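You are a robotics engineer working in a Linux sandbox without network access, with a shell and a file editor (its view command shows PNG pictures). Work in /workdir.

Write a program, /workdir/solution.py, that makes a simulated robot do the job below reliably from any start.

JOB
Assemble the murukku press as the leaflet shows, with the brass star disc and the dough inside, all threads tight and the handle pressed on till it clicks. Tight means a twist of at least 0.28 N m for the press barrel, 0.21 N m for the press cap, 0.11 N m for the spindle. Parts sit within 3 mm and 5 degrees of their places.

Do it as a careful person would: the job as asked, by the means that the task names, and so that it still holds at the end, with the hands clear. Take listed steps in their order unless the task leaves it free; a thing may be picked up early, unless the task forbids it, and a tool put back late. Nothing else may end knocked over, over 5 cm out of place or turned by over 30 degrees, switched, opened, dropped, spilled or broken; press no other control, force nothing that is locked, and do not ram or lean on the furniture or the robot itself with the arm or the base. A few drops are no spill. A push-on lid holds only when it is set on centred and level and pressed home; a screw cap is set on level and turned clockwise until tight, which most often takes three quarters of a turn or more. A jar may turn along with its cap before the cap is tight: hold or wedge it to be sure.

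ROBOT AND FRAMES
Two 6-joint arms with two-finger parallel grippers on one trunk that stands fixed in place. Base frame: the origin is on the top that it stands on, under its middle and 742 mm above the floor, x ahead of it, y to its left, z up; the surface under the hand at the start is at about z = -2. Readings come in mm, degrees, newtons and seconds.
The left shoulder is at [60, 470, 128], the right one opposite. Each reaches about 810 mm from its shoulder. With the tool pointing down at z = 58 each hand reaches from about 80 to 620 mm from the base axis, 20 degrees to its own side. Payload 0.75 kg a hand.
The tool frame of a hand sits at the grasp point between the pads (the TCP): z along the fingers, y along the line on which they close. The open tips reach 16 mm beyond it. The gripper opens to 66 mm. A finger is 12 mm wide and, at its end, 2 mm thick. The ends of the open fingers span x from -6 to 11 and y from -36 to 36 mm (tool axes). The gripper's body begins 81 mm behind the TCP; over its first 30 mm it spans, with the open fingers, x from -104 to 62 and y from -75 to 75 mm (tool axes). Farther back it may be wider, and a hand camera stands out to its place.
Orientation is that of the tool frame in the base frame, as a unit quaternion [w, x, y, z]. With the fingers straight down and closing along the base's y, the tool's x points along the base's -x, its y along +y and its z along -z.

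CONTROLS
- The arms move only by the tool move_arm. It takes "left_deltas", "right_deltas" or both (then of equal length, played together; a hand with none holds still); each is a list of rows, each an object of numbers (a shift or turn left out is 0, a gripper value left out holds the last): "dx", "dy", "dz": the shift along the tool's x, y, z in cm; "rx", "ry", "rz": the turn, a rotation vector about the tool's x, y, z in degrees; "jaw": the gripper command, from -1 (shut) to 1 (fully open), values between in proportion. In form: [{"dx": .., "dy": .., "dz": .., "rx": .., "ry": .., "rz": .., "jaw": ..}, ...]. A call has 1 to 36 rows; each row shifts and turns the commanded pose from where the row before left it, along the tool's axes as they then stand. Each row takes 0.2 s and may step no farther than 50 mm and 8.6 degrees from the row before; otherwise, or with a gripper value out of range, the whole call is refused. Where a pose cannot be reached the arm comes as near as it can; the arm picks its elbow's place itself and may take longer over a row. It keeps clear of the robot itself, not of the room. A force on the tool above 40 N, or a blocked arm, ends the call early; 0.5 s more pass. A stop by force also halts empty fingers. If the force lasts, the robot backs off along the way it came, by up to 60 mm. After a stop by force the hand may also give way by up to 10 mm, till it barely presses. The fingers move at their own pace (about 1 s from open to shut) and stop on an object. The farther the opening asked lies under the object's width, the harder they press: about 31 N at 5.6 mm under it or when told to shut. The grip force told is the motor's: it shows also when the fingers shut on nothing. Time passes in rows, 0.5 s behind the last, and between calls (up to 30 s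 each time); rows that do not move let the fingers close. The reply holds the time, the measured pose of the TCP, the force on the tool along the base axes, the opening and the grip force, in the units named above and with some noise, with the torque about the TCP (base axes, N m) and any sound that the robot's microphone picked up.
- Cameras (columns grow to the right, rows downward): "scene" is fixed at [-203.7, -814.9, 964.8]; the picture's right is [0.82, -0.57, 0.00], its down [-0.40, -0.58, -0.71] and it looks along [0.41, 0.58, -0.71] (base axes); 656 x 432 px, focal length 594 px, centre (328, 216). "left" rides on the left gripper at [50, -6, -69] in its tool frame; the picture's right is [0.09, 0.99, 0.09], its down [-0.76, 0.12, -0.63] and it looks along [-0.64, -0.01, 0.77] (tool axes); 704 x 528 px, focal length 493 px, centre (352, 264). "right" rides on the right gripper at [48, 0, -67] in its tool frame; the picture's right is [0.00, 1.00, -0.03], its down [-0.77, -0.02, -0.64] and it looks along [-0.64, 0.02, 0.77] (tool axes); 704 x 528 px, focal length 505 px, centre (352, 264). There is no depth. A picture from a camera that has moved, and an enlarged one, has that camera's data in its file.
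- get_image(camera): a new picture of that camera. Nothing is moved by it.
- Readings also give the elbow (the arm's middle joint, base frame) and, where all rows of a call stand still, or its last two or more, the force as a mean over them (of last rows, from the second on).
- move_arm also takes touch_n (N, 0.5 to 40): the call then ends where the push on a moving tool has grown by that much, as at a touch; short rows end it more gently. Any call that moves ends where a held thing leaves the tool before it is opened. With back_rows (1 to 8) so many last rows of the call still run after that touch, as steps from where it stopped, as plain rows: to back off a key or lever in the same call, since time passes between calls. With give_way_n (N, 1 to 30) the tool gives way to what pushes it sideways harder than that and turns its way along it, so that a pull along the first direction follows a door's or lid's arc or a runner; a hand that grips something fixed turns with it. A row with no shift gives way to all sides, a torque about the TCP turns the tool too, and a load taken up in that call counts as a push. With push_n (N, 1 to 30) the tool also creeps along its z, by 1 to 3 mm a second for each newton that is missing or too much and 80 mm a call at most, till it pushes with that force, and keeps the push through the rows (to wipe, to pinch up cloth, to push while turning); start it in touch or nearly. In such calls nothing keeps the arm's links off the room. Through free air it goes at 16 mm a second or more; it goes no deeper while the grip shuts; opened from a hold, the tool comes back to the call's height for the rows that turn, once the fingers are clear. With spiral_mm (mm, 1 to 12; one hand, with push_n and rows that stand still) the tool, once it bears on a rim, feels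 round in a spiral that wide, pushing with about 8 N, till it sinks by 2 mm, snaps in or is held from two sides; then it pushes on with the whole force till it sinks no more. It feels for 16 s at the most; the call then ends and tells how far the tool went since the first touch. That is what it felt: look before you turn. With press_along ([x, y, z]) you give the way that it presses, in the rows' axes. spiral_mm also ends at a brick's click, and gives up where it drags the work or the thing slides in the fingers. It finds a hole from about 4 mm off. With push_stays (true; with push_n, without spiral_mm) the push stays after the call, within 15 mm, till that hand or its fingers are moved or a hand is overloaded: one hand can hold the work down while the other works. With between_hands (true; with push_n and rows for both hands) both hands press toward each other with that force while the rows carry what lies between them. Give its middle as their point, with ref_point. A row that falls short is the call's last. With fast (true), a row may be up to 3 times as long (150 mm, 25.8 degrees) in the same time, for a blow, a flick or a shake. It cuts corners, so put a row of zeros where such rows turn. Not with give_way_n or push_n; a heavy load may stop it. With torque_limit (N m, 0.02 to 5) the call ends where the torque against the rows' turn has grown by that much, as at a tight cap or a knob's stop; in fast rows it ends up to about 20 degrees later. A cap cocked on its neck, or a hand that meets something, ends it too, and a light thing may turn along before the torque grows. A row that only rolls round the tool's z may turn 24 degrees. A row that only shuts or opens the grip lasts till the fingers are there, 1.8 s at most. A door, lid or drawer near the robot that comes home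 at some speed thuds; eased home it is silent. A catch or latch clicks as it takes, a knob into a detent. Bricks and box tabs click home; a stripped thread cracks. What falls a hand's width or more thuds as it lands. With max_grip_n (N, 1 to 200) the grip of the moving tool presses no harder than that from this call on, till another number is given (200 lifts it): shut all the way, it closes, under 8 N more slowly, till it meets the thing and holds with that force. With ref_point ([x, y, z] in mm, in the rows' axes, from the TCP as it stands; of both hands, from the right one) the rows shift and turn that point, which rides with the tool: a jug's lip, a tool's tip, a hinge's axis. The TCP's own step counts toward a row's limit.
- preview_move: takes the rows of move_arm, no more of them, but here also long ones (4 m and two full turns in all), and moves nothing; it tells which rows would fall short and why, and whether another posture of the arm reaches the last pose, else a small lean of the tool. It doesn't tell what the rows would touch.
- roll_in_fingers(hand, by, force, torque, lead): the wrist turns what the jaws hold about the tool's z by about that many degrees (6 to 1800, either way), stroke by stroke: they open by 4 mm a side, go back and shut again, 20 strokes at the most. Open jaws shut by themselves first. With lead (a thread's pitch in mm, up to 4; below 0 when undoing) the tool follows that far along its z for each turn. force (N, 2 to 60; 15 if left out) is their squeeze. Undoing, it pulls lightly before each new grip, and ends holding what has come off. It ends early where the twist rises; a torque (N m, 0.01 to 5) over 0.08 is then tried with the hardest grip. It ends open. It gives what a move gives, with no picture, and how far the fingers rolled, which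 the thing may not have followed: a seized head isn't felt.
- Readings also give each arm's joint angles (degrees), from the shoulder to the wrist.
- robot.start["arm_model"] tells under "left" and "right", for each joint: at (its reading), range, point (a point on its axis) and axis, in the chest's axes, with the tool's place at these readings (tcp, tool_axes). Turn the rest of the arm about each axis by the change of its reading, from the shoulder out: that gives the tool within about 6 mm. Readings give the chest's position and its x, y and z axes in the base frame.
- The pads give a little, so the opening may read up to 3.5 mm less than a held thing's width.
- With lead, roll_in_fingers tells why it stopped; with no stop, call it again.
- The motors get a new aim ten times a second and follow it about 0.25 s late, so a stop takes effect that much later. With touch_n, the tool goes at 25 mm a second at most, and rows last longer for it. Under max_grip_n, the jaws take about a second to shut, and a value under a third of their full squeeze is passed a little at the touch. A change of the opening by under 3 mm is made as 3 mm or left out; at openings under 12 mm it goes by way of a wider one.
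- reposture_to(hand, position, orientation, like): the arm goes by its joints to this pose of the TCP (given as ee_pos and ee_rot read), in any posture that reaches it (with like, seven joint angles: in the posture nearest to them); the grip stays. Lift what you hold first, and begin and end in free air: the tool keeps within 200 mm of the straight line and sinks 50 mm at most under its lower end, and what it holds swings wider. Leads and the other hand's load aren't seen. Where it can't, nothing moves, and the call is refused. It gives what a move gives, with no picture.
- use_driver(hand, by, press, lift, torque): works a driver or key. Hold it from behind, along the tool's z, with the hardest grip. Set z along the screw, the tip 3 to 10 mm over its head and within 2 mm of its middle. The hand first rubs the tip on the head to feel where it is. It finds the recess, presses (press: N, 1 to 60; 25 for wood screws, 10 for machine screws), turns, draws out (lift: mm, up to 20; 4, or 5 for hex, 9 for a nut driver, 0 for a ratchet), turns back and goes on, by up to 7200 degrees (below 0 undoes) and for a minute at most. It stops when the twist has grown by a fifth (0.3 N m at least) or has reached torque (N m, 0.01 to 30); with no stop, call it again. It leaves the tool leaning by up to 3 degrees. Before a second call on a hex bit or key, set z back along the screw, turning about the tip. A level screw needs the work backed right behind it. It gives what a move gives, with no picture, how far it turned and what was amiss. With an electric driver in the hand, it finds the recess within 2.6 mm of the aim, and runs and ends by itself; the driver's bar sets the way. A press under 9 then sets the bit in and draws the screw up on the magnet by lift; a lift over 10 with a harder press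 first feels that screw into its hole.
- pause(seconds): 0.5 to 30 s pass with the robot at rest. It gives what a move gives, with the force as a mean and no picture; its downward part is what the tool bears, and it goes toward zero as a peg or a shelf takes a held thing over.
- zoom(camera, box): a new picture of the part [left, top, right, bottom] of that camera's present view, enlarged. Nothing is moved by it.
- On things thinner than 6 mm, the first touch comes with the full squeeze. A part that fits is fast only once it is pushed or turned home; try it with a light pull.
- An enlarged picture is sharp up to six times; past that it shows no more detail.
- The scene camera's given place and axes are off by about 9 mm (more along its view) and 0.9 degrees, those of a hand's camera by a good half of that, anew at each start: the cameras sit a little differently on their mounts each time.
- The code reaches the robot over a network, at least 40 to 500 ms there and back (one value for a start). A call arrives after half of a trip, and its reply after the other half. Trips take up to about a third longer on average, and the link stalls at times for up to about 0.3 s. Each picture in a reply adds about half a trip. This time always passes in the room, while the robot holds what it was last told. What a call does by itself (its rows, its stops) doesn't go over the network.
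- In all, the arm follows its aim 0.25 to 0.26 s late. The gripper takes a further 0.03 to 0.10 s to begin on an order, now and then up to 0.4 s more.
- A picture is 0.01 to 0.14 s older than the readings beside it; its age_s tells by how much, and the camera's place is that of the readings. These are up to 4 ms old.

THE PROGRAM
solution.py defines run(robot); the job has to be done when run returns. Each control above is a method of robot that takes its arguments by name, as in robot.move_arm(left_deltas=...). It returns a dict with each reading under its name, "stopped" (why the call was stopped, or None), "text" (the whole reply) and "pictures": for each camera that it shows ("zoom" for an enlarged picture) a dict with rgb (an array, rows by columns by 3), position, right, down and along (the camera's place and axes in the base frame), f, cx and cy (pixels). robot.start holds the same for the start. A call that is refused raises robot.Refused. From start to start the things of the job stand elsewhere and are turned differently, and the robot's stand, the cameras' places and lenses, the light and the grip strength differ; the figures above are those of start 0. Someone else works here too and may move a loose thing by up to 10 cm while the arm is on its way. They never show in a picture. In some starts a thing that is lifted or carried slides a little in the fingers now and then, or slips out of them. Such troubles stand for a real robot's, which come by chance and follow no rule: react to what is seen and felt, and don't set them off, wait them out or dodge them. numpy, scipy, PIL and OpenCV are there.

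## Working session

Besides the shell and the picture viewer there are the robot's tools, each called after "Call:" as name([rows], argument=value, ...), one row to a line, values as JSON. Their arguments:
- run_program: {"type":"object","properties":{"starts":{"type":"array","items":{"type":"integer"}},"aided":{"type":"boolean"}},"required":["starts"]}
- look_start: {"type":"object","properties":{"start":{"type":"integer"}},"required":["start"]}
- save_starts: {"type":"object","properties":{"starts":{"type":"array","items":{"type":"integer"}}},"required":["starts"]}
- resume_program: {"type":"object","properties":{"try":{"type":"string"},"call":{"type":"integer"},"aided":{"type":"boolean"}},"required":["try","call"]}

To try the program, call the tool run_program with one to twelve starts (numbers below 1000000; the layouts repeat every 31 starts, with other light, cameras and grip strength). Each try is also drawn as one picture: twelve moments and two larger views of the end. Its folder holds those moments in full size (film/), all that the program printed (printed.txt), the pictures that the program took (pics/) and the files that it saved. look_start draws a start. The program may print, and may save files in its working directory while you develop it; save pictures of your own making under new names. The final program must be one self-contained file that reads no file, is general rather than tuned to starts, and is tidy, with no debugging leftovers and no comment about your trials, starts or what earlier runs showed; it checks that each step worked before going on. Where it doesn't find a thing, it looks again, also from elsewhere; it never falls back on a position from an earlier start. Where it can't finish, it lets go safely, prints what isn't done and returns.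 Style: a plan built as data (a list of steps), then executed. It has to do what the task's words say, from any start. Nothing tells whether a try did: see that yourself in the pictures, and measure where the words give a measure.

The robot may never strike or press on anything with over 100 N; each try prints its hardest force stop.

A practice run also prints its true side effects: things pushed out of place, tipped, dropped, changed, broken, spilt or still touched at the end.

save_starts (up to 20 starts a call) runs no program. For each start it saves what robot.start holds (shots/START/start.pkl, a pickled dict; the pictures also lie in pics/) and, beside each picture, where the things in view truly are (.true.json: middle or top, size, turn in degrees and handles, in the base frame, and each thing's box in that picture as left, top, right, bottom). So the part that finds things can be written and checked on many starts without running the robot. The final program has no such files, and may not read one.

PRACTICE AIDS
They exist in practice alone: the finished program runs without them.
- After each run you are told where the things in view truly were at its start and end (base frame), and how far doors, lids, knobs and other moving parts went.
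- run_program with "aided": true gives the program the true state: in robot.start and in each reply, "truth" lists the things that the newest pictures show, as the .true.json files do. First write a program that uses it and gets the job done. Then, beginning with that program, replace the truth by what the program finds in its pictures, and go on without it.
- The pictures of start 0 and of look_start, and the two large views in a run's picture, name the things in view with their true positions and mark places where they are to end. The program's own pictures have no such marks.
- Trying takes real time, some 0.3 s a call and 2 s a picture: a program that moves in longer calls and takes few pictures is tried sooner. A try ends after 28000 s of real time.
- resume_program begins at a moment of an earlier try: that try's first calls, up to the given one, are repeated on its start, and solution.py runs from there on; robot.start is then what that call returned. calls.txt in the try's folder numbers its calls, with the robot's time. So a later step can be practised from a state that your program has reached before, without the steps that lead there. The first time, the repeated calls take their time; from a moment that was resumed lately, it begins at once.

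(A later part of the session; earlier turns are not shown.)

```bash
cd /workdir && wc -l src/*.py && cat src/g_rig.py src/h_steps.py src/i_plan.py
```

```text
  121 src/a_head.py
  242 src/b_shapes.py
  233 src/c_vision.py
  398 src/d_arm.py
  231 src/e_world.py
   45 src/f_site.py
  198 src/g_rig.py
  226 src/h_steps.py
   63 src/i_plan.py
   42 src/kin0.py
   90 src/vis0.py
 1889 total


# ------------------------------------------------ looking, carrying, grasping

# Views for the left hand, mirrored for the right: TCP, heading, lean ahead, lean aside.
SURVEY = [((270, 270, 230), 0, -15, 0), ((300, 400, 200), -90, 0, 0), ((310, 170, 200), 80, 0, 0),
          ((190, 300, 170), -10, 12, 20), ((340, 240, 190), -130, 0, -15), ((230, 90, 200), -40, -10, -15),
          ((300, 130, 170), -95, 8, 15)]
PARKED = ((240, 340, 210), -40)
CLEARANCE, BERTH = 15.0, 24.0       # kept above and beside the things on the way
TRAY_HEIGHT = 15.0
FARTHEST_VIEW = 380.0               # the leaflet stands behind the trays
HOLDER = [radius * toward(a) + 33 * UP for radius in (8, 18) for a in range(0, 360, 30)]


class Rig:
    """The two arms and what they know."""

    def __init__(self, robot):
        self.left, self.right = self.arms = [Arm(robot, "left"), Arm(robot, "right")]
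        self.world = World(self.arms)
        self.overview = [arm.adopt(Picture(robot.start["pictures"][arm.side])) for arm in self.arms]
        self.room = None
        self.working = None

    def mirrored(self, arm, at, heading, ahead=0, aside=0):
        side = 1 if arm is self.left else -1
        return pointing_down(np.multiply(at, (1, side, 1)), side * heading) @ pose(turn=(side * aside, -ahead, 0))

    def employ(self, arm):
        """Let this arm work next, with the other one out of its way."""
        if self.working not in (None, arm):
            self.travel(self.working, self.mirrored(self.working, *PARKED))
        self.working = arm
        return arm

    def travel(self, arm, target):
        """Go to target, or as near above it as is clear, rising and leaning no more than the way requires."""
        headroom = self.world.headroom(BERTH, floor=self.world.table + TRAY_HEIGHT)
        cloud = np.concatenate([hand_cloud(arm.opening)] + ([arm.load.cloud] if arm.load else []))

        def lowest_clear(T):
            return T[2, 3] + CLEARANCE - headroom(apply(T, cloud))

        poses = [arm.tool] + arm.line_to(arm.eased(target), 25)
        heights = np.array([lowest_clear(arm.eased(at_height(T, lowest_clear(T)))) for T in poses])
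        for end in (0, -1):
            heights[end] = max(heights[end], poses[end][2, 3])
        heights = np.minimum(np.maximum.accumulate(heights), np.maximum.accumulate(heights[::-1])[::-1])
        path = poses[:1]
        for T, height in zip(poses[1:] + poses[-1:], np.r_[np.maximum(heights[:-1], heights[1:]), heights[-1]]):
            climb = np.linspace(path[-1][2, 3], height, int(np.ceil(abs(height - path[-1][2, 3]) / 12 - 0.2)) + 1)
            path += [at_height(path[-1], z) for z in climb[1:]] + [at_height(T, height)]
        arm.follow([arm.eased(T) for T in path[1:]])

    def vantage(self, arm, part, T):
        """A pose near T and no lower, from which the camera sees the part past fingers and load."""
        placed, scale = self.world.current[part].pose, self.world.scale
        frame = arm.adopt(copy(self.overview[self.arms.index(arm)]))
        hidden = self.world.hider(frame, part)
        if arm.load:
            frame.block(apply(arm.tool, arm.load.cloud))

        def merit(view):
            frame.camera = view @ arm.camera_mount
            points = part.outline(apply(inverse(placed), frame.eye) / scale, True)[0] * scale
            in_view = frame.shows(frame.project(apply(placed, points * (1.1, 1.1, 1))))
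            detour = np.linalg.norm(view[:3, 3] - T[:3, 3]) + 0.3 * flat_distance(view[:3, 3], arm.tool[:3, 3])
            return np.mean(in_view & ~hidden(apply(placed, points))) - detour / 600

        ahead, aside = toward(heading_of(T)), toward(heading_of(T) + 90)
        views = [arm.eased(pose(y * aside - x * ahead + z * UP) @ T)
                 for x in range(-20, 81, 20) for y in range(-125, 126, 25) for z in (0, 35, 70)]
        return next((view for view in sorted(views, key=merit, reverse=True) if self.may_go(arm, view)), T)

    @staticmethod
    def may_go(arm, T):
        return flat_distance(T[:3, 3], (0, 0)) > MAST_BERTH - 10 and arm.reaches(T)

    def sees(self, arm, part):
        """Take a picture, and tell whether it shows the part anywhere."""
        return part in self.world.observe(arm.look(), [part], within=270)

    def find(self, arm, part, T):
        """Look at the part from near T, and round about if it is not there; returns how far it has moved."""
        believed = self.world.current[part].at
        self.travel(arm, self.vantage(arm, part, T))
        if not self.sees(arm, part):
            self.search(arm, part, believed)
        return flat_distance(believed, self.world.current[part].at)

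    def search(self, arm, part, centre):
        out, height = arm.outward(centre), max(arm.tool[2, 3], self.world.table + 170)
        places = [centre] + [centre + 110 * toward(out + a) for a in (90, -90, 180, 0)]
        for place, turn in product(places, (0, 70, -70)):
            view = arm.eased(at_height(pointing_down(place - 110 * toward(out + turn), out + turn), height))
            if self.may_go(arm, view) and view[0, 3] < FARTHEST_VIEW and tilt_of(view) > 155:
                self.travel(arm, view)
                if self.sees(arm, part):
                    return
        raise Failure(f"the {part.name} is not to be seen")

    def grasp_pose(self, arm, part, grip):
        """Of the ways to take the part, the one with room round the hand and little effort."""
        world = self.world
        hand = hand_cloud(grip.opening(world.scale))
        headrooms = {berth: world.headroom(berth, but=part) for berth in np.arange(CELL, BERTH + 1, CELL)}

        def cost(T):
            return arm.effort(T) + CELL * sum(room(apply(T, hand)) < berth for berth, room in headrooms.items())

        grasp = min(grip.tool_poses(world.current[part].pose, world.scale), key=cost)
        if not arm.reaches(grasp):
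            raise Failure(f"the {part.name} is out of the {arm.side} hand's reach")
        return grasp

    def hover(self, arm, part, T):
        """Go above T, and make sure that the part is still there."""
        self.travel(arm, T)
        if self.world.misses(arm.look(), part):
            raise Failure(f"the {part.name} has been moved")

    def reach_round(self, arm, part, grasp, within):
        """Bring the open fingers down round a part."""
        self.hover(arm, part, grasp)
        arm.settle(at_height(grasp, arm.tool[2, 3]), within=(1.5, 3.0, 1.2))
        arm.move(raised(grasp, 2), 6)
        arm.settle(grasp, within=within)

    def close_on(self, arm, part, grip):
        if grip.force < 10:
            arm.set_opening(self.world.scale * grip.width - 2.5, grip.force)
        arm.set_opening(0, grip.force)
        if not grip.fits(arm.opening, self.world.scale):
            raise Failure(f"the fingers have missed the {part.name}")

    def arm_for(self, part, grip):
        """The nearest arm that can take the part to the press; the left one gets there only leaning."""
        arms = self.arms if grip.lean else [self.right]
        return min(arms, key=lambda arm: flat_distance(arm.shoulder, self.world.current[part].at))

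    def pick(self, part, grip):
        """Take the part; returns the arm that holds it."""
        world = self.world
        for _ in range(4):
            top = world.top_of(part)
            arm = self.employ(self.arm_for(part, grip))
            arm.set_opening(grip.opening(world.scale))
            above = at_height(self.grasp_pose(arm, part, grip), top[2] + FINGERTIP[2] + CLEARANCE + 10)
            if self.find(arm, part, above) < 6:
                break
        self.reach_round(arm, part, self.grasp_pose(arm, part, grip), (0.7, min(1.2, part.height / 5), 0.6))
        self.close_on(arm, part, grip)
        placed = world.current.pop(part).pose
        world.mounted.pop(part, None)
        arm.load = Load(part, grip, world.scale, inverse(arm.tool) @ placed, placed)
        return arm

    def release(self, arm, grip):
        if arm.load:
            placed = arm.tool @ arm.load.pose
            self.world.expect(arm.load.part, placed, placed[2, 3] - self.world.table, LOOSE)
            arm.load = None
        arm.set_opening(grip.opening(self.world.scale))
        arm.relax()

    def put_down(self, arm, placed):
        """Set the load down at this pose."""
        T = placed @ inverse(arm.load.pose)
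        self.travel(arm, T)
        arm.move(raised(T, 3), 6)
        arm.dip(arm.load.foot, arm.tool[2, 3] - T[2, 3], 0)
        self.release(arm, arm.load.grip)

    def recover(self):
        """After a failure: stop pressing, and note a load that has slipped out."""
        arm, world = self.working, self.world
        arm.relax()
        load = arm.load
        if load and not load.grip.fits(arm.opening, world.scale):
            arm.load = None
            world.expect(load.part, pose((*apply(arm.tool, load.foot)[:2], world.table)), 0.0, LOOSE)

    def inspect(self, part, height, axis):
        """Look at a part that should now top the press at this height; returns how much higher it is."""
        world = self.world
        world.mounted[part] = height
        world.expect_press(axis)
        self.look_at_press(self.right, part)
        return world.current[part].at[2] - world.table - world.scale * height

    def look_at_press(self, arm, part):
        self.employ(arm)
        for _ in range(3):
            top = max((self.world.top_of(other) for other in self.world.mounted), key=lambda point: point[2])
            if self.find(arm, part, pointing_down(top + (FINGERTIP[2] + 25) * UP, arm.outward(top))) < 12:
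                return
            self.world.expect_press(self.world.current[part].at)


# --------------------------------------------------------------------- steps

GRIPS = {
    TRIPOD: Grip(68.5, 7.2, 11, tuple(a for a in range(0, 360, 15) if 20 < a % 120 < 100),
                 ahead=3.2, aside=32.5, lean=20),
    DISC: Grip(0.3, 55.0, 12, lean=13),
    BARREL: Grip(63.0, 56.0, 12, lean=20),
    DOUGH: Grip(43.0, 43.0, 12, lean=27, force=4.0),
    PISTON: Grip(11.0, 17.8, 8),
    CAP: Grip(16.0, 27.9, 20, range(30, 360, 60), ahead=0.5),
    SPINDLE: Grip(71.0, 23.6, 20, ahead=0.5),
    HANDLE: Grip(3.0, 21.4, 20, range(0, 360, 180), ahead=3.2),
}
FEELING = np.array([(x, y, 0) for x, y in product(np.arange(-3.5, 3.6, 0.25), repeat=2)])  # where a mouth may be


@dataclass(frozen=True)
class Joint:
    """How a part goes onto the press; heights are above the table, at scale 1."""
    part: Part
    base: Part          # the part on or in whose mouth it is set
    entry: float        # it has found the mouth once it has sunk this far; 0 if that cannot be felt
    depth: float        # how far it is lowered before it is let go
    loose: float        # its height once it is let go
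    home: float         # its height in the finished press
    play: float = 2.0   # how far it may seem to be from these heights
    lean: float = 5.0   # how far it may seem to lean
    turn: float = 0.0   # how far it is screwed in before it is let go
    pitch: float = 0.0
    tight: float = 0.0  # N m


def find_parts(rig):
    """Find all parts, and calibrate the arms on them."""
    world = rig.world

    def missing():
        return [part for part in PARTS if part not in world.current]

    for arm in rig.arms:
        rig.employ(arm)
        for view in SURVEY:
            arm.move(rig.mirrored(arm, *view))
            rig.overview.append(arm.look())
            world.observe(rig.overview[-1], missing())
    for picture in rig.overview:
        picture.camera = nudged(picture.arm.camera_at(picture.q)[0], picture.slack)
        world.observe(picture, missing())
    if missing():
        raise Failure("not to be seen: " + ", ".join(part.name for part in missing()))
    world.fixtures = world.current[SPINDLE].at + HOLDER
    rig.room = table_room(world, rig.overview)


def stand_tripod(rig, joints):
    """Stand the tripod where the arms reach the joints with ease."""
    world = rig.world
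    reaches = []
    for joint in joints:
        grip, seat = GRIPS[joint.part], pose((0, 0, world.table + world.scale * (joint.loose + joint.depth)))
        arm = rig.left if grip.lean else rig.right
        reaches.append((arm, arm.reach_with(grip.tool_poses(seat @ spun(-grip.headings[0]), world.scale)[0])))
    arm = rig.working if rig.working.load else rig.pick(TRIPOD, GRIPS[TRIPOD])
    site = best_site(world, rig.room, reaches)
    site = min((site @ spun(a) for a in (0, 120, 240)), key=lambda T: arm.effort(T @ inverse(arm.load.pose)))
    rig.put_down(arm, site)
    rig.inspect(TRIPOD, 0.0, site[:3, 3])
    if flat_distance(world.current[TRIPOD].at, site[:3, 3]) > 8 or tilt_of(world.current[TRIPOD].pose) > 2:
        raise Failure("the tripod does not stand where it should")


def likeliest_shift(misses):
    """How far from where it was seen a mouth most likely is, given the shifts at which it was missed."""
    chance = np.exp(-np.linalg.norm(FEELING, axis=1))
    for miss in misses:
        chance *= 1 - 0.85 * np.exp(-np.linalg.norm((FEELING - miss)[:, :2], axis=1) ** 4)
    return FEELING[chance.argmax()]


def offer(rig, arm, joint):
    """Bring the load to the mouth of its base, and feel it in."""
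    world, load = rig.world, arm.load

    def aimed(shift=0):
        mouth = world.top_of(joint.base)
        return load.tool_for(mouth + shift, arm.outward(mouth) + joint.turn / 2)

    def offset():
        return apply(arm.tool, load.foot) - world.top_of(joint.base)

    for _ in range(3):
        if rig.find(arm, joint.base, raised(aimed(), CLEARANCE)) < 12:
            break
        world.expect_press(world.current[joint.base].at)
    rig.hover(arm, joint.base, aimed())
    depth, landings = world.scale * joint.depth, []
    for _ in range(14):
        shift = likeliest_shift(landings)
        for _ in range(3):
            foot = load.foot
            arm.move(raised(aimed(shift), 5), 5)
            arm.settle(aimed(shift), foot, (0.6, 1.5, 0.8), above=3.5)
            arm.look()
            if np.linalg.norm(load.foot - foot) < 1:
                break
        arm.dip(load.foot, offset()[2] + min(depth, joint.entry + 2), 2.0 if depth else 0.0)
        landings.append(offset())
        rim = max(0, np.median(landings, axis=0)[2] - 0.8)
        arm.roll(joint.turn, 15)
        if not joint.entry or offset()[2] < rim - joint.entry:
            if offset()[2] > 2 - depth:
                arm.move(raised(aimed(shift), -depth), 3, touching=True)
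            return
        arm.roll(-joint.turn, 15)
    raise Failure(f"the {joint.part.name} does not find its place on the {joint.base.name}")


def sits_right(rig, joint):
    proud = rig.inspect(joint.part, joint.loose, rig.world.top_of(joint.base))
    level = tilt_of(rig.world.current[joint.part].pose) < joint.lean
    return level and joint.home - joint.loose - joint.play < proud < joint.play


def set_on(rig, joint):
    """Take a part from where it lies, set it on the press and let go."""
    world, part, grip = rig.world, joint.part, GRIPS[joint.part]
    if part in world.mounted and sits_right(rig, joint):
        return
    if not rig.working.load:
        arm = rig.arm_for(part, grip)
        if all(sighting.picture.arm is not arm for sighting in world.current[joint.base].sightings):
            rig.look_at_press(arm, joint.base)
        rig.pick(part, grip)
    offer(rig, rig.working, joint)
    rig.release(rig.working, grip)
    if not sits_right(rig, joint):
        raise Failure(f"the {part.name} does not sit right")


def turn_to_stop(arm, tight, friction):
    """Turn clockwise as far as the wrist goes; returns True once the twist is well over tight."""
    step = 28
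    while arm.rolled + step < ROLL_RANGE:
        arm.roll(step, 15)
        twist = arm.twist() - friction
        if twist > 1.3 * tight and arm.twist(0.6) - friction > 1.3 * tight:
            return True
        step = 7 if twist > 0.7 * tight else 28
    return False


def screw_home(rig, joint):
    """Screw a part on, stroke by stroke, until it is tight."""
    world, part, arm = rig.world, joint.part, rig.employ(rig.right)
    grip = replace(GRIPS[part], ahead=0.0, lean=0.0)
    if not world.current[part].sightings:
        rig.look_at_press(arm, part)
    axis, yaw = world.current[part].at, world.current[part].yaw
    height, home = axis[2], world.table + world.scale * joint.home

    def wound_back():
        """The grasp that leaves the wrist the longest stroke, and the wrist's turn in it."""
        grasps = grip.tool_poses(pose((*axis[:2], height), (0, 0, yaw)), world.scale)
        turns = [(T, arm.handedness * q[5]) for T in grasps if (q := arm.joints_for(T)) is not None]
        if not turns:
            raise Failure("the press is out of reach")
        return min(turns, key=lambda option: (option[1] + ROLL_RANGE - 6) % 360)

    arm.set_opening(grip.opening(world.scale))
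    rig.reach_round(arm, part, wound_back()[0], (0.8, 1.2, 0.8))
    arm.roll(-3, 3)
    arm.roll(3, 3)
    friction = max(0.0, arm.twist(0.6))
    world.expect_press(axis)
    for _ in range(int(1.5 * max(0, height - home) / joint.pitch) + 3):
        rig.close_on(arm, part, grip)
        start, first, free = arm.rolled, arm.tool[:3, 3], arm.aim - arm.drive * arm.lag
        arm.command([free + share * arm.pressing(5.0) for share in (0.5, 1)])
        tight = turn_to_stop(arm, joint.tight, friction)
        axis, yaw = (first + arm.tool[:3, 3]) / 2, heading_of(arm.tool) - grip.headings[0]
        height = max(home, height - joint.pitch * (arm.rolled - start) / 360)
        arm.relax()
        rig.release(arm, grip)
        if tight:
            break
        grasp, turn = wound_back()
        arm.roll(turn - arm.rolled, 20)
        arm.settle(grasp, within=(1.2, 1.5, 1.0))
    proud = rig.inspect(part, joint.home, axis)
    if not tight or proud > joint.play:
        raise Failure(f"the {part.name} is not screwed home")


def press_home(rig, joint):
    """Press on the middle of a part with the shut fingers, harder and harder until it clicks."""
    world, part, arm = rig.world, joint.part, rig.employ(rig.right)
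    if not world.current[part].sightings:
        rig.look_at_press(arm, part)
    top = world.top_of(part)
    T = pointing_down(top, arm.outward(top)) @ pose(-FINGERTIP)
    arm.set_opening(0)
    for forces in ((8, 12, 16, 20), (10, 28), (10, 38)):
        if arm.clicked:
            break
        rig.hover(arm, part, T)
        arm.move(raised(T, 5), 5)
        arm.settle(T, within=(0.8, 1.5, 0.8), above=3.0)
        arm.dip(FINGERTIP, arm.tool[2, 3] - T[2, 3] + 1, 3.0)
        with suppress(Stopped):
            for force in forces:
                upright = arm.joints_for(at_height(T, arm.tool[2, 3]), arm.q)
                arm.command([upright - arm.sag + arm.pressing(force) - arm.lag * ELBOW] * 3)
                if arm.clicked:
                    break
        arm.relax()
    rig.travel(arm, T)
    arm.set_opening(FULL_OPENING)
    proud = rig.inspect(part, joint.home, top)
    if not arm.clicked or proud > joint.play:
        raise Failure(f"the {part.name} has not clicked home")


def clear_hands(rig):
    rig.employ(None)


# ---------------------------------------------------------------------- plan

DISC_JOINT = Joint(DISC, TRIPOD, entry=0, depth=0, loose=65.25, home=65.25, play=3.5)
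BARREL_JOINT = Joint(BARREL, TRIPOD, entry=0.6, depth=2, loose=74.5, home=68.3, pitch=2.0, tight=0.28)
DOUGH_JOINT = Joint(DOUGH, BARREL, entry=6, depth=39, loose=68.1, home=68.1, play=14.0, lean=20.0)
PISTON_JOINT = Joint(PISTON, BARREL, entry=4, depth=24, loose=128.0, home=128.0, play=4.0)
CAP_JOINT = Joint(CAP, BARREL, entry=0, depth=0.5, loose=153.0, home=147.5, pitch=2.0, tight=0.21)
SPINDLE_JOINT = Joint(SPINDLE, CAP, entry=2.5, depth=3.5, loose=171.0, home=150.3, turn=310, pitch=5.0, tight=0.11)
HANDLE_JOINT = Joint(HANDLE, SPINDLE, entry=3, depth=9, loose=238.5, home=237.4, lean=8.0)

PLAN = [
    ("find the parts", find_parts),
    ("stand the tripod within reach", stand_tripod, (BARREL_JOINT, HANDLE_JOINT)),
    ("lay the star disc into the ring", set_on, DISC_JOINT),
    ("set the barrel into the ring", set_on, BARREL_JOINT),
    ("screw the barrel tight", screw_home, BARREL_JOINT),
    ("put the dough into the barrel", set_on, DOUGH_JOINT),
    ("lay the piston on the dough", set_on, PISTON_JOINT),
    ("set the cap on the barrel", set_on, CAP_JOINT),
    ("screw the cap tight", screw_home, CAP_JOINT),
    ("set the spindle into the cap", set_on, SPINDLE_JOINT),
    ("screw the spindle tight", screw_home, SPINDLE_JOINT),
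    ("set the handle on the spindle", set_on, HANDLE_JOINT),
    ("press the handle on till it clicks", press_home, HANDLE_JOINT),
    ("take the hands clear", clear_hands),
]
ATTEMPTS = 4


def carry_out(robot, rig, name, action, *arguments):
    """Try a step until its own check passes; returns whether it did."""
    for _ in range(ATTEMPTS):
        try:
            action(rig, *arguments)
            return True
        except (Failure, robot.Refused) as trouble:
            print(f"{name}: {trouble}")
        with suppress(Failure, robot.Refused):
            rig.recover()
    return False


def give_up(robot, rig):
    """Put back what is held, and take the hands clear."""
    arm = rig.working
    with suppress(Failure, robot.Refused):
        if arm.load:
            rig.put_down(arm, arm.load.source)
    with suppress(Failure, robot.Refused):
        arm.set_opening(FULL_OPENING)
        clear_hands(rig)


def run(robot):
    rig = Rig(robot)
    for number, step in enumerate(PLAN):
        if not carry_out(robot, rig, *step):
            give_up(robot, rig)
            print("Not done: " + "; ".join(name for name, *_ in PLAN[number:]))
            return
    print("The press is assembled.")
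```

```bash
cd /workdir && cat src/a_head.py src/d_arm.py
```

```text
"""Assemble the murukku press.

The hand cameras find the parts by fitting edge models to their pictures. The
same fits calibrate the arms, whose readings are off by millimetres and degrees.
Lengths are in mm, angles in degrees, poses are 4 x 4 matrices in the base frame.
"""
import re
from contextlib import suppress
from copy import copy
from dataclasses import dataclass, field, replace
from functools import cached_property
from itertools import product

import cv2
import numpy as np
from scipy.spatial.transform import Rotation


class Failure(Exception):
    """A step did not work."""


class Stopped(Failure):
    """The robot ended a move early."""


# ------------------------------------------------------------------ geometry

RAD = np.pi / 180
UP = np.array([0.0, 0.0, 1.0])


def pose(at=(0, 0, 0), turn=(0, 0, 0)):
    T = np.eye(4)
    T[:3, :3] = cv2.Rodrigues(np.asarray(turn, float) * RAD)[0]
    T[:3, 3] = at
    return T


def pose_from_axes(at, axes):
    u, _, v = np.linalg.svd(np.array(axes, float).T)
    T = pose(at)
    T[:3, :3] = u @ v
    return T


def inverse(T):
    return np.linalg.inv(T)


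def apply(T, points):
    return np.asarray(points, float) @ T[:3, :3].T + T[:3, 3]


def nudged(T, step):
    """T shifted by step[:3] and turned about its own origin by step[3:]."""
    out = pose(turn=step[3:]) @ T
    out[:3, 3] = T[:3, 3] + step[:3]
    return out


def difference(A, B):
    """The step that nudges B onto A."""
    turn = Rotation.from_matrix(A[:3, :3] @ B[:3, :3].T).as_rotvec(degrees=True)
    return np.r_[A[:3, 3] - B[:3, 3], turn]


def raised(T, height):
    return pose((0, 0, height)) @ T


def at_height(T, height):
    return raised(T, height - T[2, 3])


def spun(degrees):
    return pose(turn=(0, 0, degrees))


def pointing_down(at, heading):
    """Tool pose with the fingers down and the camera looking along heading."""
    return pose(at, (0, 0, heading)) @ pose(turn=(0, 180, 0))


def bearing(vector):
    return np.arctan2(vector[1], vector[0]) / RAD


def heading_of(tool):
    return bearing(-tool[:3, 0])


def toward(heading):
    return np.array([np.cos(heading * RAD), np.sin(heading * RAD), 0.0])


def wrapped(angle, period=360):
    return (angle + period / 2) % period - period / 2


def tilt_of(T):
    return np.arccos(np.clip(T[2, 2], -1, 1)) / RAD


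def unit(v):
    return v / (np.linalg.norm(v, axis=-1, keepdims=True) + 1e-12)


def flat_distance(a, b):
    return float(np.hypot(a[0] - b[0], a[1] - b[1]))


def hinge_steps(axes, points, origin):
    """Columns: how one degree about each hinge nudges a frame at origin."""
    return np.r_[np.cross(axes, origin - points).T * RAD, np.transpose(axes)]


def slide_steps(axes):
    return np.r_[np.transpose(axes), np.zeros((3, len(axes)))]


# ---------------------------------------------------------------------- arms

JOINTS = [0, 1, 3, 4, 5, 6]                                     # the readings that are real joints
FRICTION_LAG = np.array([0.10, 0.9, 0.45, 0.15, 0.25, 0.15])    # how far each joint trails its aim
JERK = np.array([0.03, 0.08, 0.06, 0.25, 0.3, 0.15])            # how far each joint may miss a small step
STIFFNESS = np.array([0.75, 4.6, 4.0, 1.36, 0.65, 0.24])        # N m per degree
SHOULDER, ELBOW, ROLL = np.eye(6)[[1, 2, 5]]
ROLL_RANGE = 171.0
SPAN = 535.0    # from shoulder to wrist; beyond it the joints' friction reads as a force near the robot's limit
# Expected size of an arm's errors: joint offsets, base shift and tilt, camera shift and turn.
ERROR_SPREAD = np.array([1.5, 0.5, 0.6, 3, 3, 3, 5, 5, 2, 0.25, 0.25, 0.3, 0.2, 0.3, 0.2, 0.2, 0.2])


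@dataclass(frozen=True)
class Grip:
    """How a part is held; lengths on the part are at scale 1."""
    level: float                            # height of the fingers' ends on the part
    width: float
    spare: float                            # how much wider the fingers open round it
    headings: tuple = range(0, 360, 15)     # those that suit the part's shape
    ahead: float = 2.5                      # place of the part's axis along the tool's x
    aside: float = 0.0                      # how far beside its axis the part is taken
    lean: float = 0.0                       # how far the fingers point ahead, for more reach
    force: float = 200.0

    def opening(self, scale):
        return min(FULL_OPENING, scale * self.width + self.spare)

    def fits(self, opening, scale):
        return 0.8 * scale * self.width - 3 < opening < 1.15 * scale * self.width + 1

    def tool_poses(self, placed, scale):
        hand = pose(turn=(0, -self.lean, 0)) @ pose((-self.ahead, 0, -FINGERTIP[2]))
        return [placed @ spun(heading) @ pointing_down((0, scale * self.aside, scale * self.level), facing) @ hand
                for heading in self.headings for facing in ((0, 180) if self.aside else (0,))]


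@dataclass(eq=False)
class Load:
    """A part in the fingers."""
    part: Part
    grip: Grip
    scale: float
    pose: np.ndarray        # in the tool frame
    source: np.ndarray      # where it was taken from

    @property
    def foot(self):
        return self.pose[:3, 3]

    @property
    def cloud(self):
        return apply(self.pose, self.scale * self.part.cloud)

    def shape(self, opening):
        """What the part looks like between fingers this far apart."""
        if self.part is DOUGH:
            across, squash = self.pose[1, :3], 1 - opening / (self.scale * self.grip.width)
            return replace(DOUGH, warp=np.eye(3) - np.clip(squash, 0, 0.3) * np.outer(across, across))
        return AS_HELD.get(self.part, self.part)

    def tool_for(self, at, heading):
        """The tool pose that holds the part upright at this point."""
        T = inverse(self.pose)
        return pose(at) @ spun(heading - heading_of(T)) @ T


class Arm:
    """One arm: its calibrated kinematics, and moves that make up for its soft joints."""

    def __init__(self, robot, side):
        self.robot, self.side = robot, side
        model = robot.start["arm_model"][side]
        chest = np.array(robot.start["chest position"], float)
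        self.home = np.array(model["at"], float)[JOINTS]
        self.limits = np.array(model["range"], float)[JOINTS]
        self.hinges = np.array(model["point"], float)[JOINTS] + chest
        self.axes = unit(np.array(model["axis"], float)[JOINTS])
        self.home_pose = pose_from_axes(model["tcp"] + chest, model["tool_axes"])
        self.shoulder = self.hinges[1]
        self.wrist = apply(inverse(self.home_pose), self.hinges[4])
        self.handedness = np.sign(self.axes[5] @ self.home_pose[:3, 2])
        self.errors = np.zeros(len(ERROR_SPREAD))
        self.aim = self.home.copy()     # the joint angles last commanded
        self.commanded = self.home_pose
        self.sag = np.zeros(6)          # how far each joint rests beside its aim
        self.lag = FRICTION_LAG.copy()
        self.stuck = np.zeros(6, bool)
        self.drive = np.zeros(6)        # the way that each joint was last driven
        self.load = None
        self.clicked = False
        self.take_readings(robot.start)
        picture = Picture(robot.start["pictures"][side])
        self.mount = fit_camera_mount(picture, inverse(self.tool) @ picture.camera, self.opening)

    # kinematics

    def chain(self, q):
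        """Tool pose, hinge axes and hinge points at the joint angles q."""
        T, axes, hinges = np.eye(4), [], []
        for axis, hinge, angle in zip(self.axes, self.hinges, q - self.home):
            axes.append(T[:3, :3] @ axis)
            hinges.append(apply(T, hinge))
            turn = pose(turn=axis * angle)
            turn[:3, 3] = hinge - turn[:3, :3] @ hinge
            T = T @ turn
        return T @ self.home_pose, np.array(axes), np.array(hinges)

    def true_chain(self, q):
        """The same for readings q, corrected by the calibration."""
        foot = self.hinges[0]
        base = pose(foot + self.errors[6:9], (*self.errors[9:11], 0)) @ pose(-foot)
        T, axes, hinges = self.chain(q + self.errors[:6])
        return base @ T, axes @ base[:3, :3].T, apply(base, hinges)

    @property
    def tool(self):
        return self.true_chain(self.q)[0]

    @property
    def rolled(self):
        """How far the wrist stands turned clockwise, seen from above."""
        return self.handedness * self.q[5]

    @property
    def camera_mount(self):
        return pose(FINGERTIP + self.errors[11:14], self.errors[14:17]) @ pose(-FINGERTIP) @ self.mount

    def camera_at(self, q):
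        """The camera's pose, and how it is nudged by each of the arm's errors."""
        tool, axes, hinges = self.true_chain(q)
        camera = tool @ self.camera_mount
        eye, tool_axes = camera[:3, 3], tool[:3, :3].T
        return camera, np.hstack([
            hinge_steps(axes, hinges, eye), slide_steps(np.eye(3)), hinge_steps(np.eye(3)[:2], hinges[0], eye),
            slide_steps(tool_axes), hinge_steps(tool_axes, apply(tool, FINGERTIP), eye)])

    def span(self, T):
        return np.linalg.norm(apply(T, self.wrist) - self.shoulder)

    def eased(self, target):
        """The target, leaned about the fingertips as far as the arm needs to reach it with ease."""
        axis = toward(self.outward(target[:3, 3]) - 90)
        for lean in range(45):
            T = nudged(target @ pose(FINGERTIP), np.r_[0, 0, 0, lean * axis]) @ pose(-FINGERTIP)
            if self.span(T) < SPAN or tilt_of(T) < 135:
                break
        return T

    def joints_for(self, target, q=None):
        """Readings at which the tool truly is at target; None if it is out of reach."""
        if q is None:
            out = self.outward(target[:3, 3])
            q = np.array([out * self.axes[0][2], 15, 80, 0, 85, self.handedness * wrapped(out - heading_of(target))])
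        for _ in range(25):
            T, axes, hinges = self.true_chain(q)
            miss = difference(target, T)
            if abs(miss).max() < 1e-3:
                inside = np.all(q > self.limits[:, 0] + (2, 2, 12, 2, 2, 2)) and np.all(q < self.limits[:, 1] - 1.5)
                return q if inside else None
            step = np.linalg.lstsq(hinge_steps(axes, hinges, T[:3, 3]), miss, rcond=None)[0]
            q = q + step * min(1, 20 / abs(step).max())
        return None

    def reaches(self, target):
        return self.joints_for(target) is not None

    def reach_with(self, T):
        """How far from the shoulder the origin may lie for this tool pose, which heads along x."""
        ahead, _, height = apply(T, self.wrist)
        return np.sqrt(SPAN ** 2 - (height - self.shoulder[2]) ** 2) - ahead

    def effort(self, T):
        """How awkward a tool pose is, by stretch and wrist turning."""
        q = self.joints_for(T)
        if q is None or abs(q[5]) > ROLL_RANGE - 20:
            return np.inf
        return max(0, self.span(T) + 15 - SPAN) / 2 + abs(q[5] - self.q[5]) / 50 + abs(q[5]) / 40

    def outward(self, point):
        """The heading at which the wrist is unrolled above this point."""
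        return bearing(point - self.shoulder)

    # readings

    def take_readings(self, reply):
        self.reply = reply
        w, x, y, z = self.reading("ee_rot")
        told = pose(self.reading("ee_pos"), Rotation.from_quat([x, y, z, w]).as_rotvec(degrees=True))
        q = self.reading("joint angles")[JOINTS]
        T, axes, hinges = self.chain(q)
        trust = np.array([0.5, 0.5, 0.5, 0.8, 0.8, 0.8])
        rows = np.r_[hinge_steps(axes, hinges, T[:3, 3]) * trust[:, None], np.eye(6)]
        self.q = q + np.linalg.lstsq(rows, np.r_[difference(told, T) * trust, np.zeros(6)], rcond=None)[0]
        self.opening = float(self.reading("opening"))
        self.clicked |= bool(re.search(r"heard:.*(snap|click)", reply["text"]))
        return reply

    def reading(self, name):
        return np.array(self.reply[f"{self.side}_{name}"], float)

    # moves

    def send(self, rows, **options):
        self.take_readings(self.robot.move_arm(**{f"{self.side}_deltas": rows}, **options))
        if self.reply["stopped"]:
            self.aim, self.commanded, self.drive = self.q.copy(), self.chain(self.q)[0], np.zeros(6)
            raise Stopped(self.reply["stopped"])

    def command(self, aims):
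        """Send the joints these aims, one after the other."""
        rows = []
        for aim in aims:
            goal = self.chain(aim)[0]
            step = difference(inverse(self.commanded) @ goal, np.eye(4))
            count = int(max(np.linalg.norm(step[:3]) / 48, np.linalg.norm(step[3:]) / 8.4)) + 1
            for left in range(count, 0, -1):
                rows.append(self.row(difference(inverse(self.commanded) @ goal, np.eye(4)) / left))
        self.aim = aims[-1]
        for first in range(0, len(rows), 36):
            self.send(rows[first:first + 36])

    def row(self, step):
        """A row for this step in the tool's axes, rounded as the robot rounds it."""
        values = np.round(np.r_[step[:3] / 10, step[3:]], 2)
        self.commanded = self.commanded @ pose(values[:3] * 10, values[3:])
        return dict(zip(("dx", "dy", "dz", "rx", "ry", "rz"), map(float, values)))

    def follow(self, poses, touching=False):
        """Take the tool through the poses, each joint's aim leading it by its friction lag."""
        path = [self.q]
        for T in poses:
            path.append(self.joints_for(T, path[-1]))
            if path[-1] is None:
                raise Failure(f"the {self.side} hand cannot reach {np.round(T[:3, 3])}")
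        aims = []
        for last, q in zip(path, path[1:]):
            self.drive = np.clip(self.drive + (q - last) / 0.1, -1, 1)
            count = int(abs(q[2] - last[2]) / np.interp(q[2], (50, 80), (3, 10))) + 1
            aims.extend(np.linspace(last, q, count + 1)[1:] - self.sag + self.drive * self.lag)
        self.command(aims)
        if not touching:
            self.learn(0.8 * np.clip(path[-1] - self.q, -3, 3))

    def learn(self, short):
        """From now on lead the joints by so much more, as long as they keep their direction."""
        lag = np.clip(self.lag + 0.5 * short * self.drive, 0.6 * FRICTION_LAG, 1.6 * FRICTION_LAG)
        self.sag -= short - (lag - self.lag) * self.drive
        self.lag = lag

    def line_to(self, target, pace):
        """Poses along a straight move, pace mm apart, with the wrist rolling within its range."""
        start = self.tool
        goal = self.joints_for(target)
        if goal is None:
            raise Failure(f"the {self.side} hand cannot reach {np.round(target[:3, 3])}")
        roll = self.handedness * (goal[5] - self.q[5])
        step = difference(target @ spun(-roll), start)
        count = int(max(np.linalg.norm(step[:3]) / pace, np.linalg.norm(step[3:] + roll * start[:3, 2]) / 7)) + 1
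        shares = np.cumsum(np.r_[0.4, np.ones(count - 1), 0.4, 0.2])
        return [nudged(start, share * step) @ spun(share * roll) for share in shares / shares[-1]]

    def move(self, target, pace=30.0, touching=False):
        self.follow(self.line_to(target, pace), touching)

    def settle(self, target, point=FINGERTIP, within=(0.5, 1.0, 0.8), above=0.0):
        """Bring a point of the tool to its place, within (sideways mm, height mm, degrees).

        With above, it stays that much higher, where the shoulder alone would swing it to its place.
        """
        care = 1 / np.array([within[0], within[0], within[1], within[2], within[2], 2.0])
        held_up = 0
        for attempt in range(25):
            T, axes, hinges = self.true_chain(self.q)
            rates = hinge_steps(axes, hinges, apply(T, point))
            beside_swing = np.diag(care)
            beside_swing[:2, 2] = -care[:2] * rates[:2, 1] / rates[2, 1]
            miss = beside_swing @ difference(target @ pose(point), T @ pose(point))
            miss[2] += care[2] * above
            if max(np.hypot(*miss[:2]), abs(miss[2]), np.hypot(*miss[3:5])) < max(1, attempt / 10):
                return
            held_up = held_up + 1 if miss[2] < -1 - 1.5 * care[2] else 0
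            if held_up > 3 or np.any(abs(self.aim + self.sag - self.q) > 2 * FRICTION_LAG + 3 / STIFFNESS.clip(2)):
                break
            self.jog(self.fewest_joints_step(beside_swing @ rates, miss))
        self.relax()

    def jog(self, step):
        """Move some joints a little; one that turns back first takes up its lag."""
        before, way = self.q, np.sign(step)
        drive = np.where(way, way, self.drive.clip(-0.7, 0.7))
        stride = np.where(self.stuck, way * np.maximum(abs(step) / 2, 0.2 * FRICTION_LAG), 0.8 * step)
        change = (drive - self.drive) * self.lag + stride
        self.drive = drive
        self.command([self.aim + change / 2, self.aim + change])
        self.stuck = (self.q - before) * way < np.minimum(0.06, abs(step) / 2)
        self.learn(0.7 * (self.aim - self.q + self.sag - drive * self.lag) * abs(way) * ~self.stuck)

    @staticmethod
    def fewest_joints_step(rates, miss):
        """A joint step that cancels miss; joints move in jerks, so it spares those it can."""
        jerk = np.square(rates * JERK).sum(0)
        best = np.inf, None
        for used in product((False, True), repeat=6):
            used = np.array(used)
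            step = np.zeros(6)
            step[used] = np.linalg.lstsq(rates[:, used], miss, rcond=None)[0]
            left = np.square(rates @ step - miss).sum()
            if left < max(0.6, 0.2 * miss @ miss):
                best = min(best, (left + jerk[used].sum(), step), key=lambda option: option[0])
        return best[1]

    def dip(self, point, depth, force):
        """Lower a point of the tool by the shoulder alone, the elbow braced against what it meets."""
        lever = flat_distance(apply(self.tool, point), self.shoulder)
        drive = SHOULDER + 0.5 * ELBOW
        braced = self.aim + (drive - self.drive) * self.lag
        self.drive = drive
        swing = depth / lever / RAD + force * lever / 1000 / STIFFNESS[1]
        self.command([(self.aim + braced) / 2,
                      *(braced + angle * SHOULDER for angle in np.linspace(0, swing, int(abs(swing) / 0.2) + 2))])

    def pressing(self, force):
        """How far the aims of shoulder and elbow have to lead for the tool to press down with force."""
        T, axes, hinges = self.true_chain(self.q)
        torques = np.cross(axes, (T[:3, 3] - hinges) / 1000) @ (-force * UP)
        return (torques / STIFFNESS + np.sign(torques) * self.lag) * (SHOULDER + ELBOW)

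    def relax(self):
        """Stop pressing on anything."""
        self.drive = np.zeros(6)
        self.command([self.q - self.sag] * 2)

    def roll(self, angle, pace):
        """Turn the wrist alone, clockwise as seen from above."""
        if not angle:
            return
        count = int(abs(angle) / pace) + 1
        rows = [self.row(np.r_[np.zeros(5), angle / count]) for _ in range(count)]
        self.aim = self.aim + self.handedness * count * rows[0]["rz"] * ROLL
        self.drive[5] = self.handedness * np.sign(angle)
        self.send(rows)

    def twist(self, seconds=0.0):
        """The wrist's clockwise torque, friction included; as a mean if it is given some time."""
        if seconds:
            self.take_readings(self.robot.pause(seconds=seconds))
        return -float(self.reading("ft_torque") @ self.chain(self.q)[0][:3, 2])

    def set_opening(self, opening, force=200.0):
        """Move the fingers, and wait until they are there or squeeze something."""
        jaw = float(np.clip(2 * opening / FULL_OPENING - 1, -1, 1))
        for _ in range(5):
            with suppress(Stopped):
                self.send([{"jaw": jaw}, {"jaw": jaw}], max_grip_n=force)
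            squeezing = self.opening > opening and self.reading("grip_force") > min(10, 0.7 * force)
            if squeezing or abs(self.opening - opening) < 3:
                return

    # the camera

    def look(self):
        """A new picture, in which the load is measured and masked out."""
        picture = self.adopt(Picture(self.robot.get_image(camera=self.side)["pictures"][self.side]))
        if self.load:
            self.measure_load(picture)
            picture.block(apply(self.tool, self.load.cloud))
        return picture

    def adopt(self, picture):
        """Give a picture the camera's present pose, and mask the fingers out."""
        picture.arm, picture.q, picture.slack = self, self.q.copy(), np.zeros(6)
        picture.camera, picture.blocked = self.camera_at(self.q)[0], np.zeros_like(picture.blocked)
        fingers = picture.camera @ inverse(self.mount)
        for side in (1, -1):
            picture.block(apply(fingers, np.r_[finger_section(self.opening, side, 0),
                                               finger_section(self.opening, side, 60)]))
        return picture

    def measure_load(self, picture):
        """Refit the load's pose in the fingers."""
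        load, spread = self.load, (2, 0.6, 2, 2, 2, 5)
        shape = load.shape(self.opening)
        camera, picture.camera = picture.camera, self.camera_mount
        fine = 0.7 * picture.pixels_per_mm(apply(load.pose, load.scale * shape.height * UP))
        best = fit_outline(picture, shape.outline, load.pose, load.scale, spread, [fine] * 4)
        for swing, ahead, down in product((0, 7, -7), (0, 5, -5), (0, 5, 10)):
            slide = pose(FINGERTIP + (ahead, 0, down), (0, swing, 0)) @ pose(-FINGERTIP)
            fit = fit_part(picture, shape, slide @ load.pose, load.scale, spread)
            if fit and (best is None or fit.quality > best.quality + 0.03):
                best = fit
            if best and best.quality > SURE_FIT:
                break
        picture.camera = camera
        if best and best.quality > GOOD_FIT - 0.04:
            load.pose = best.pose
```

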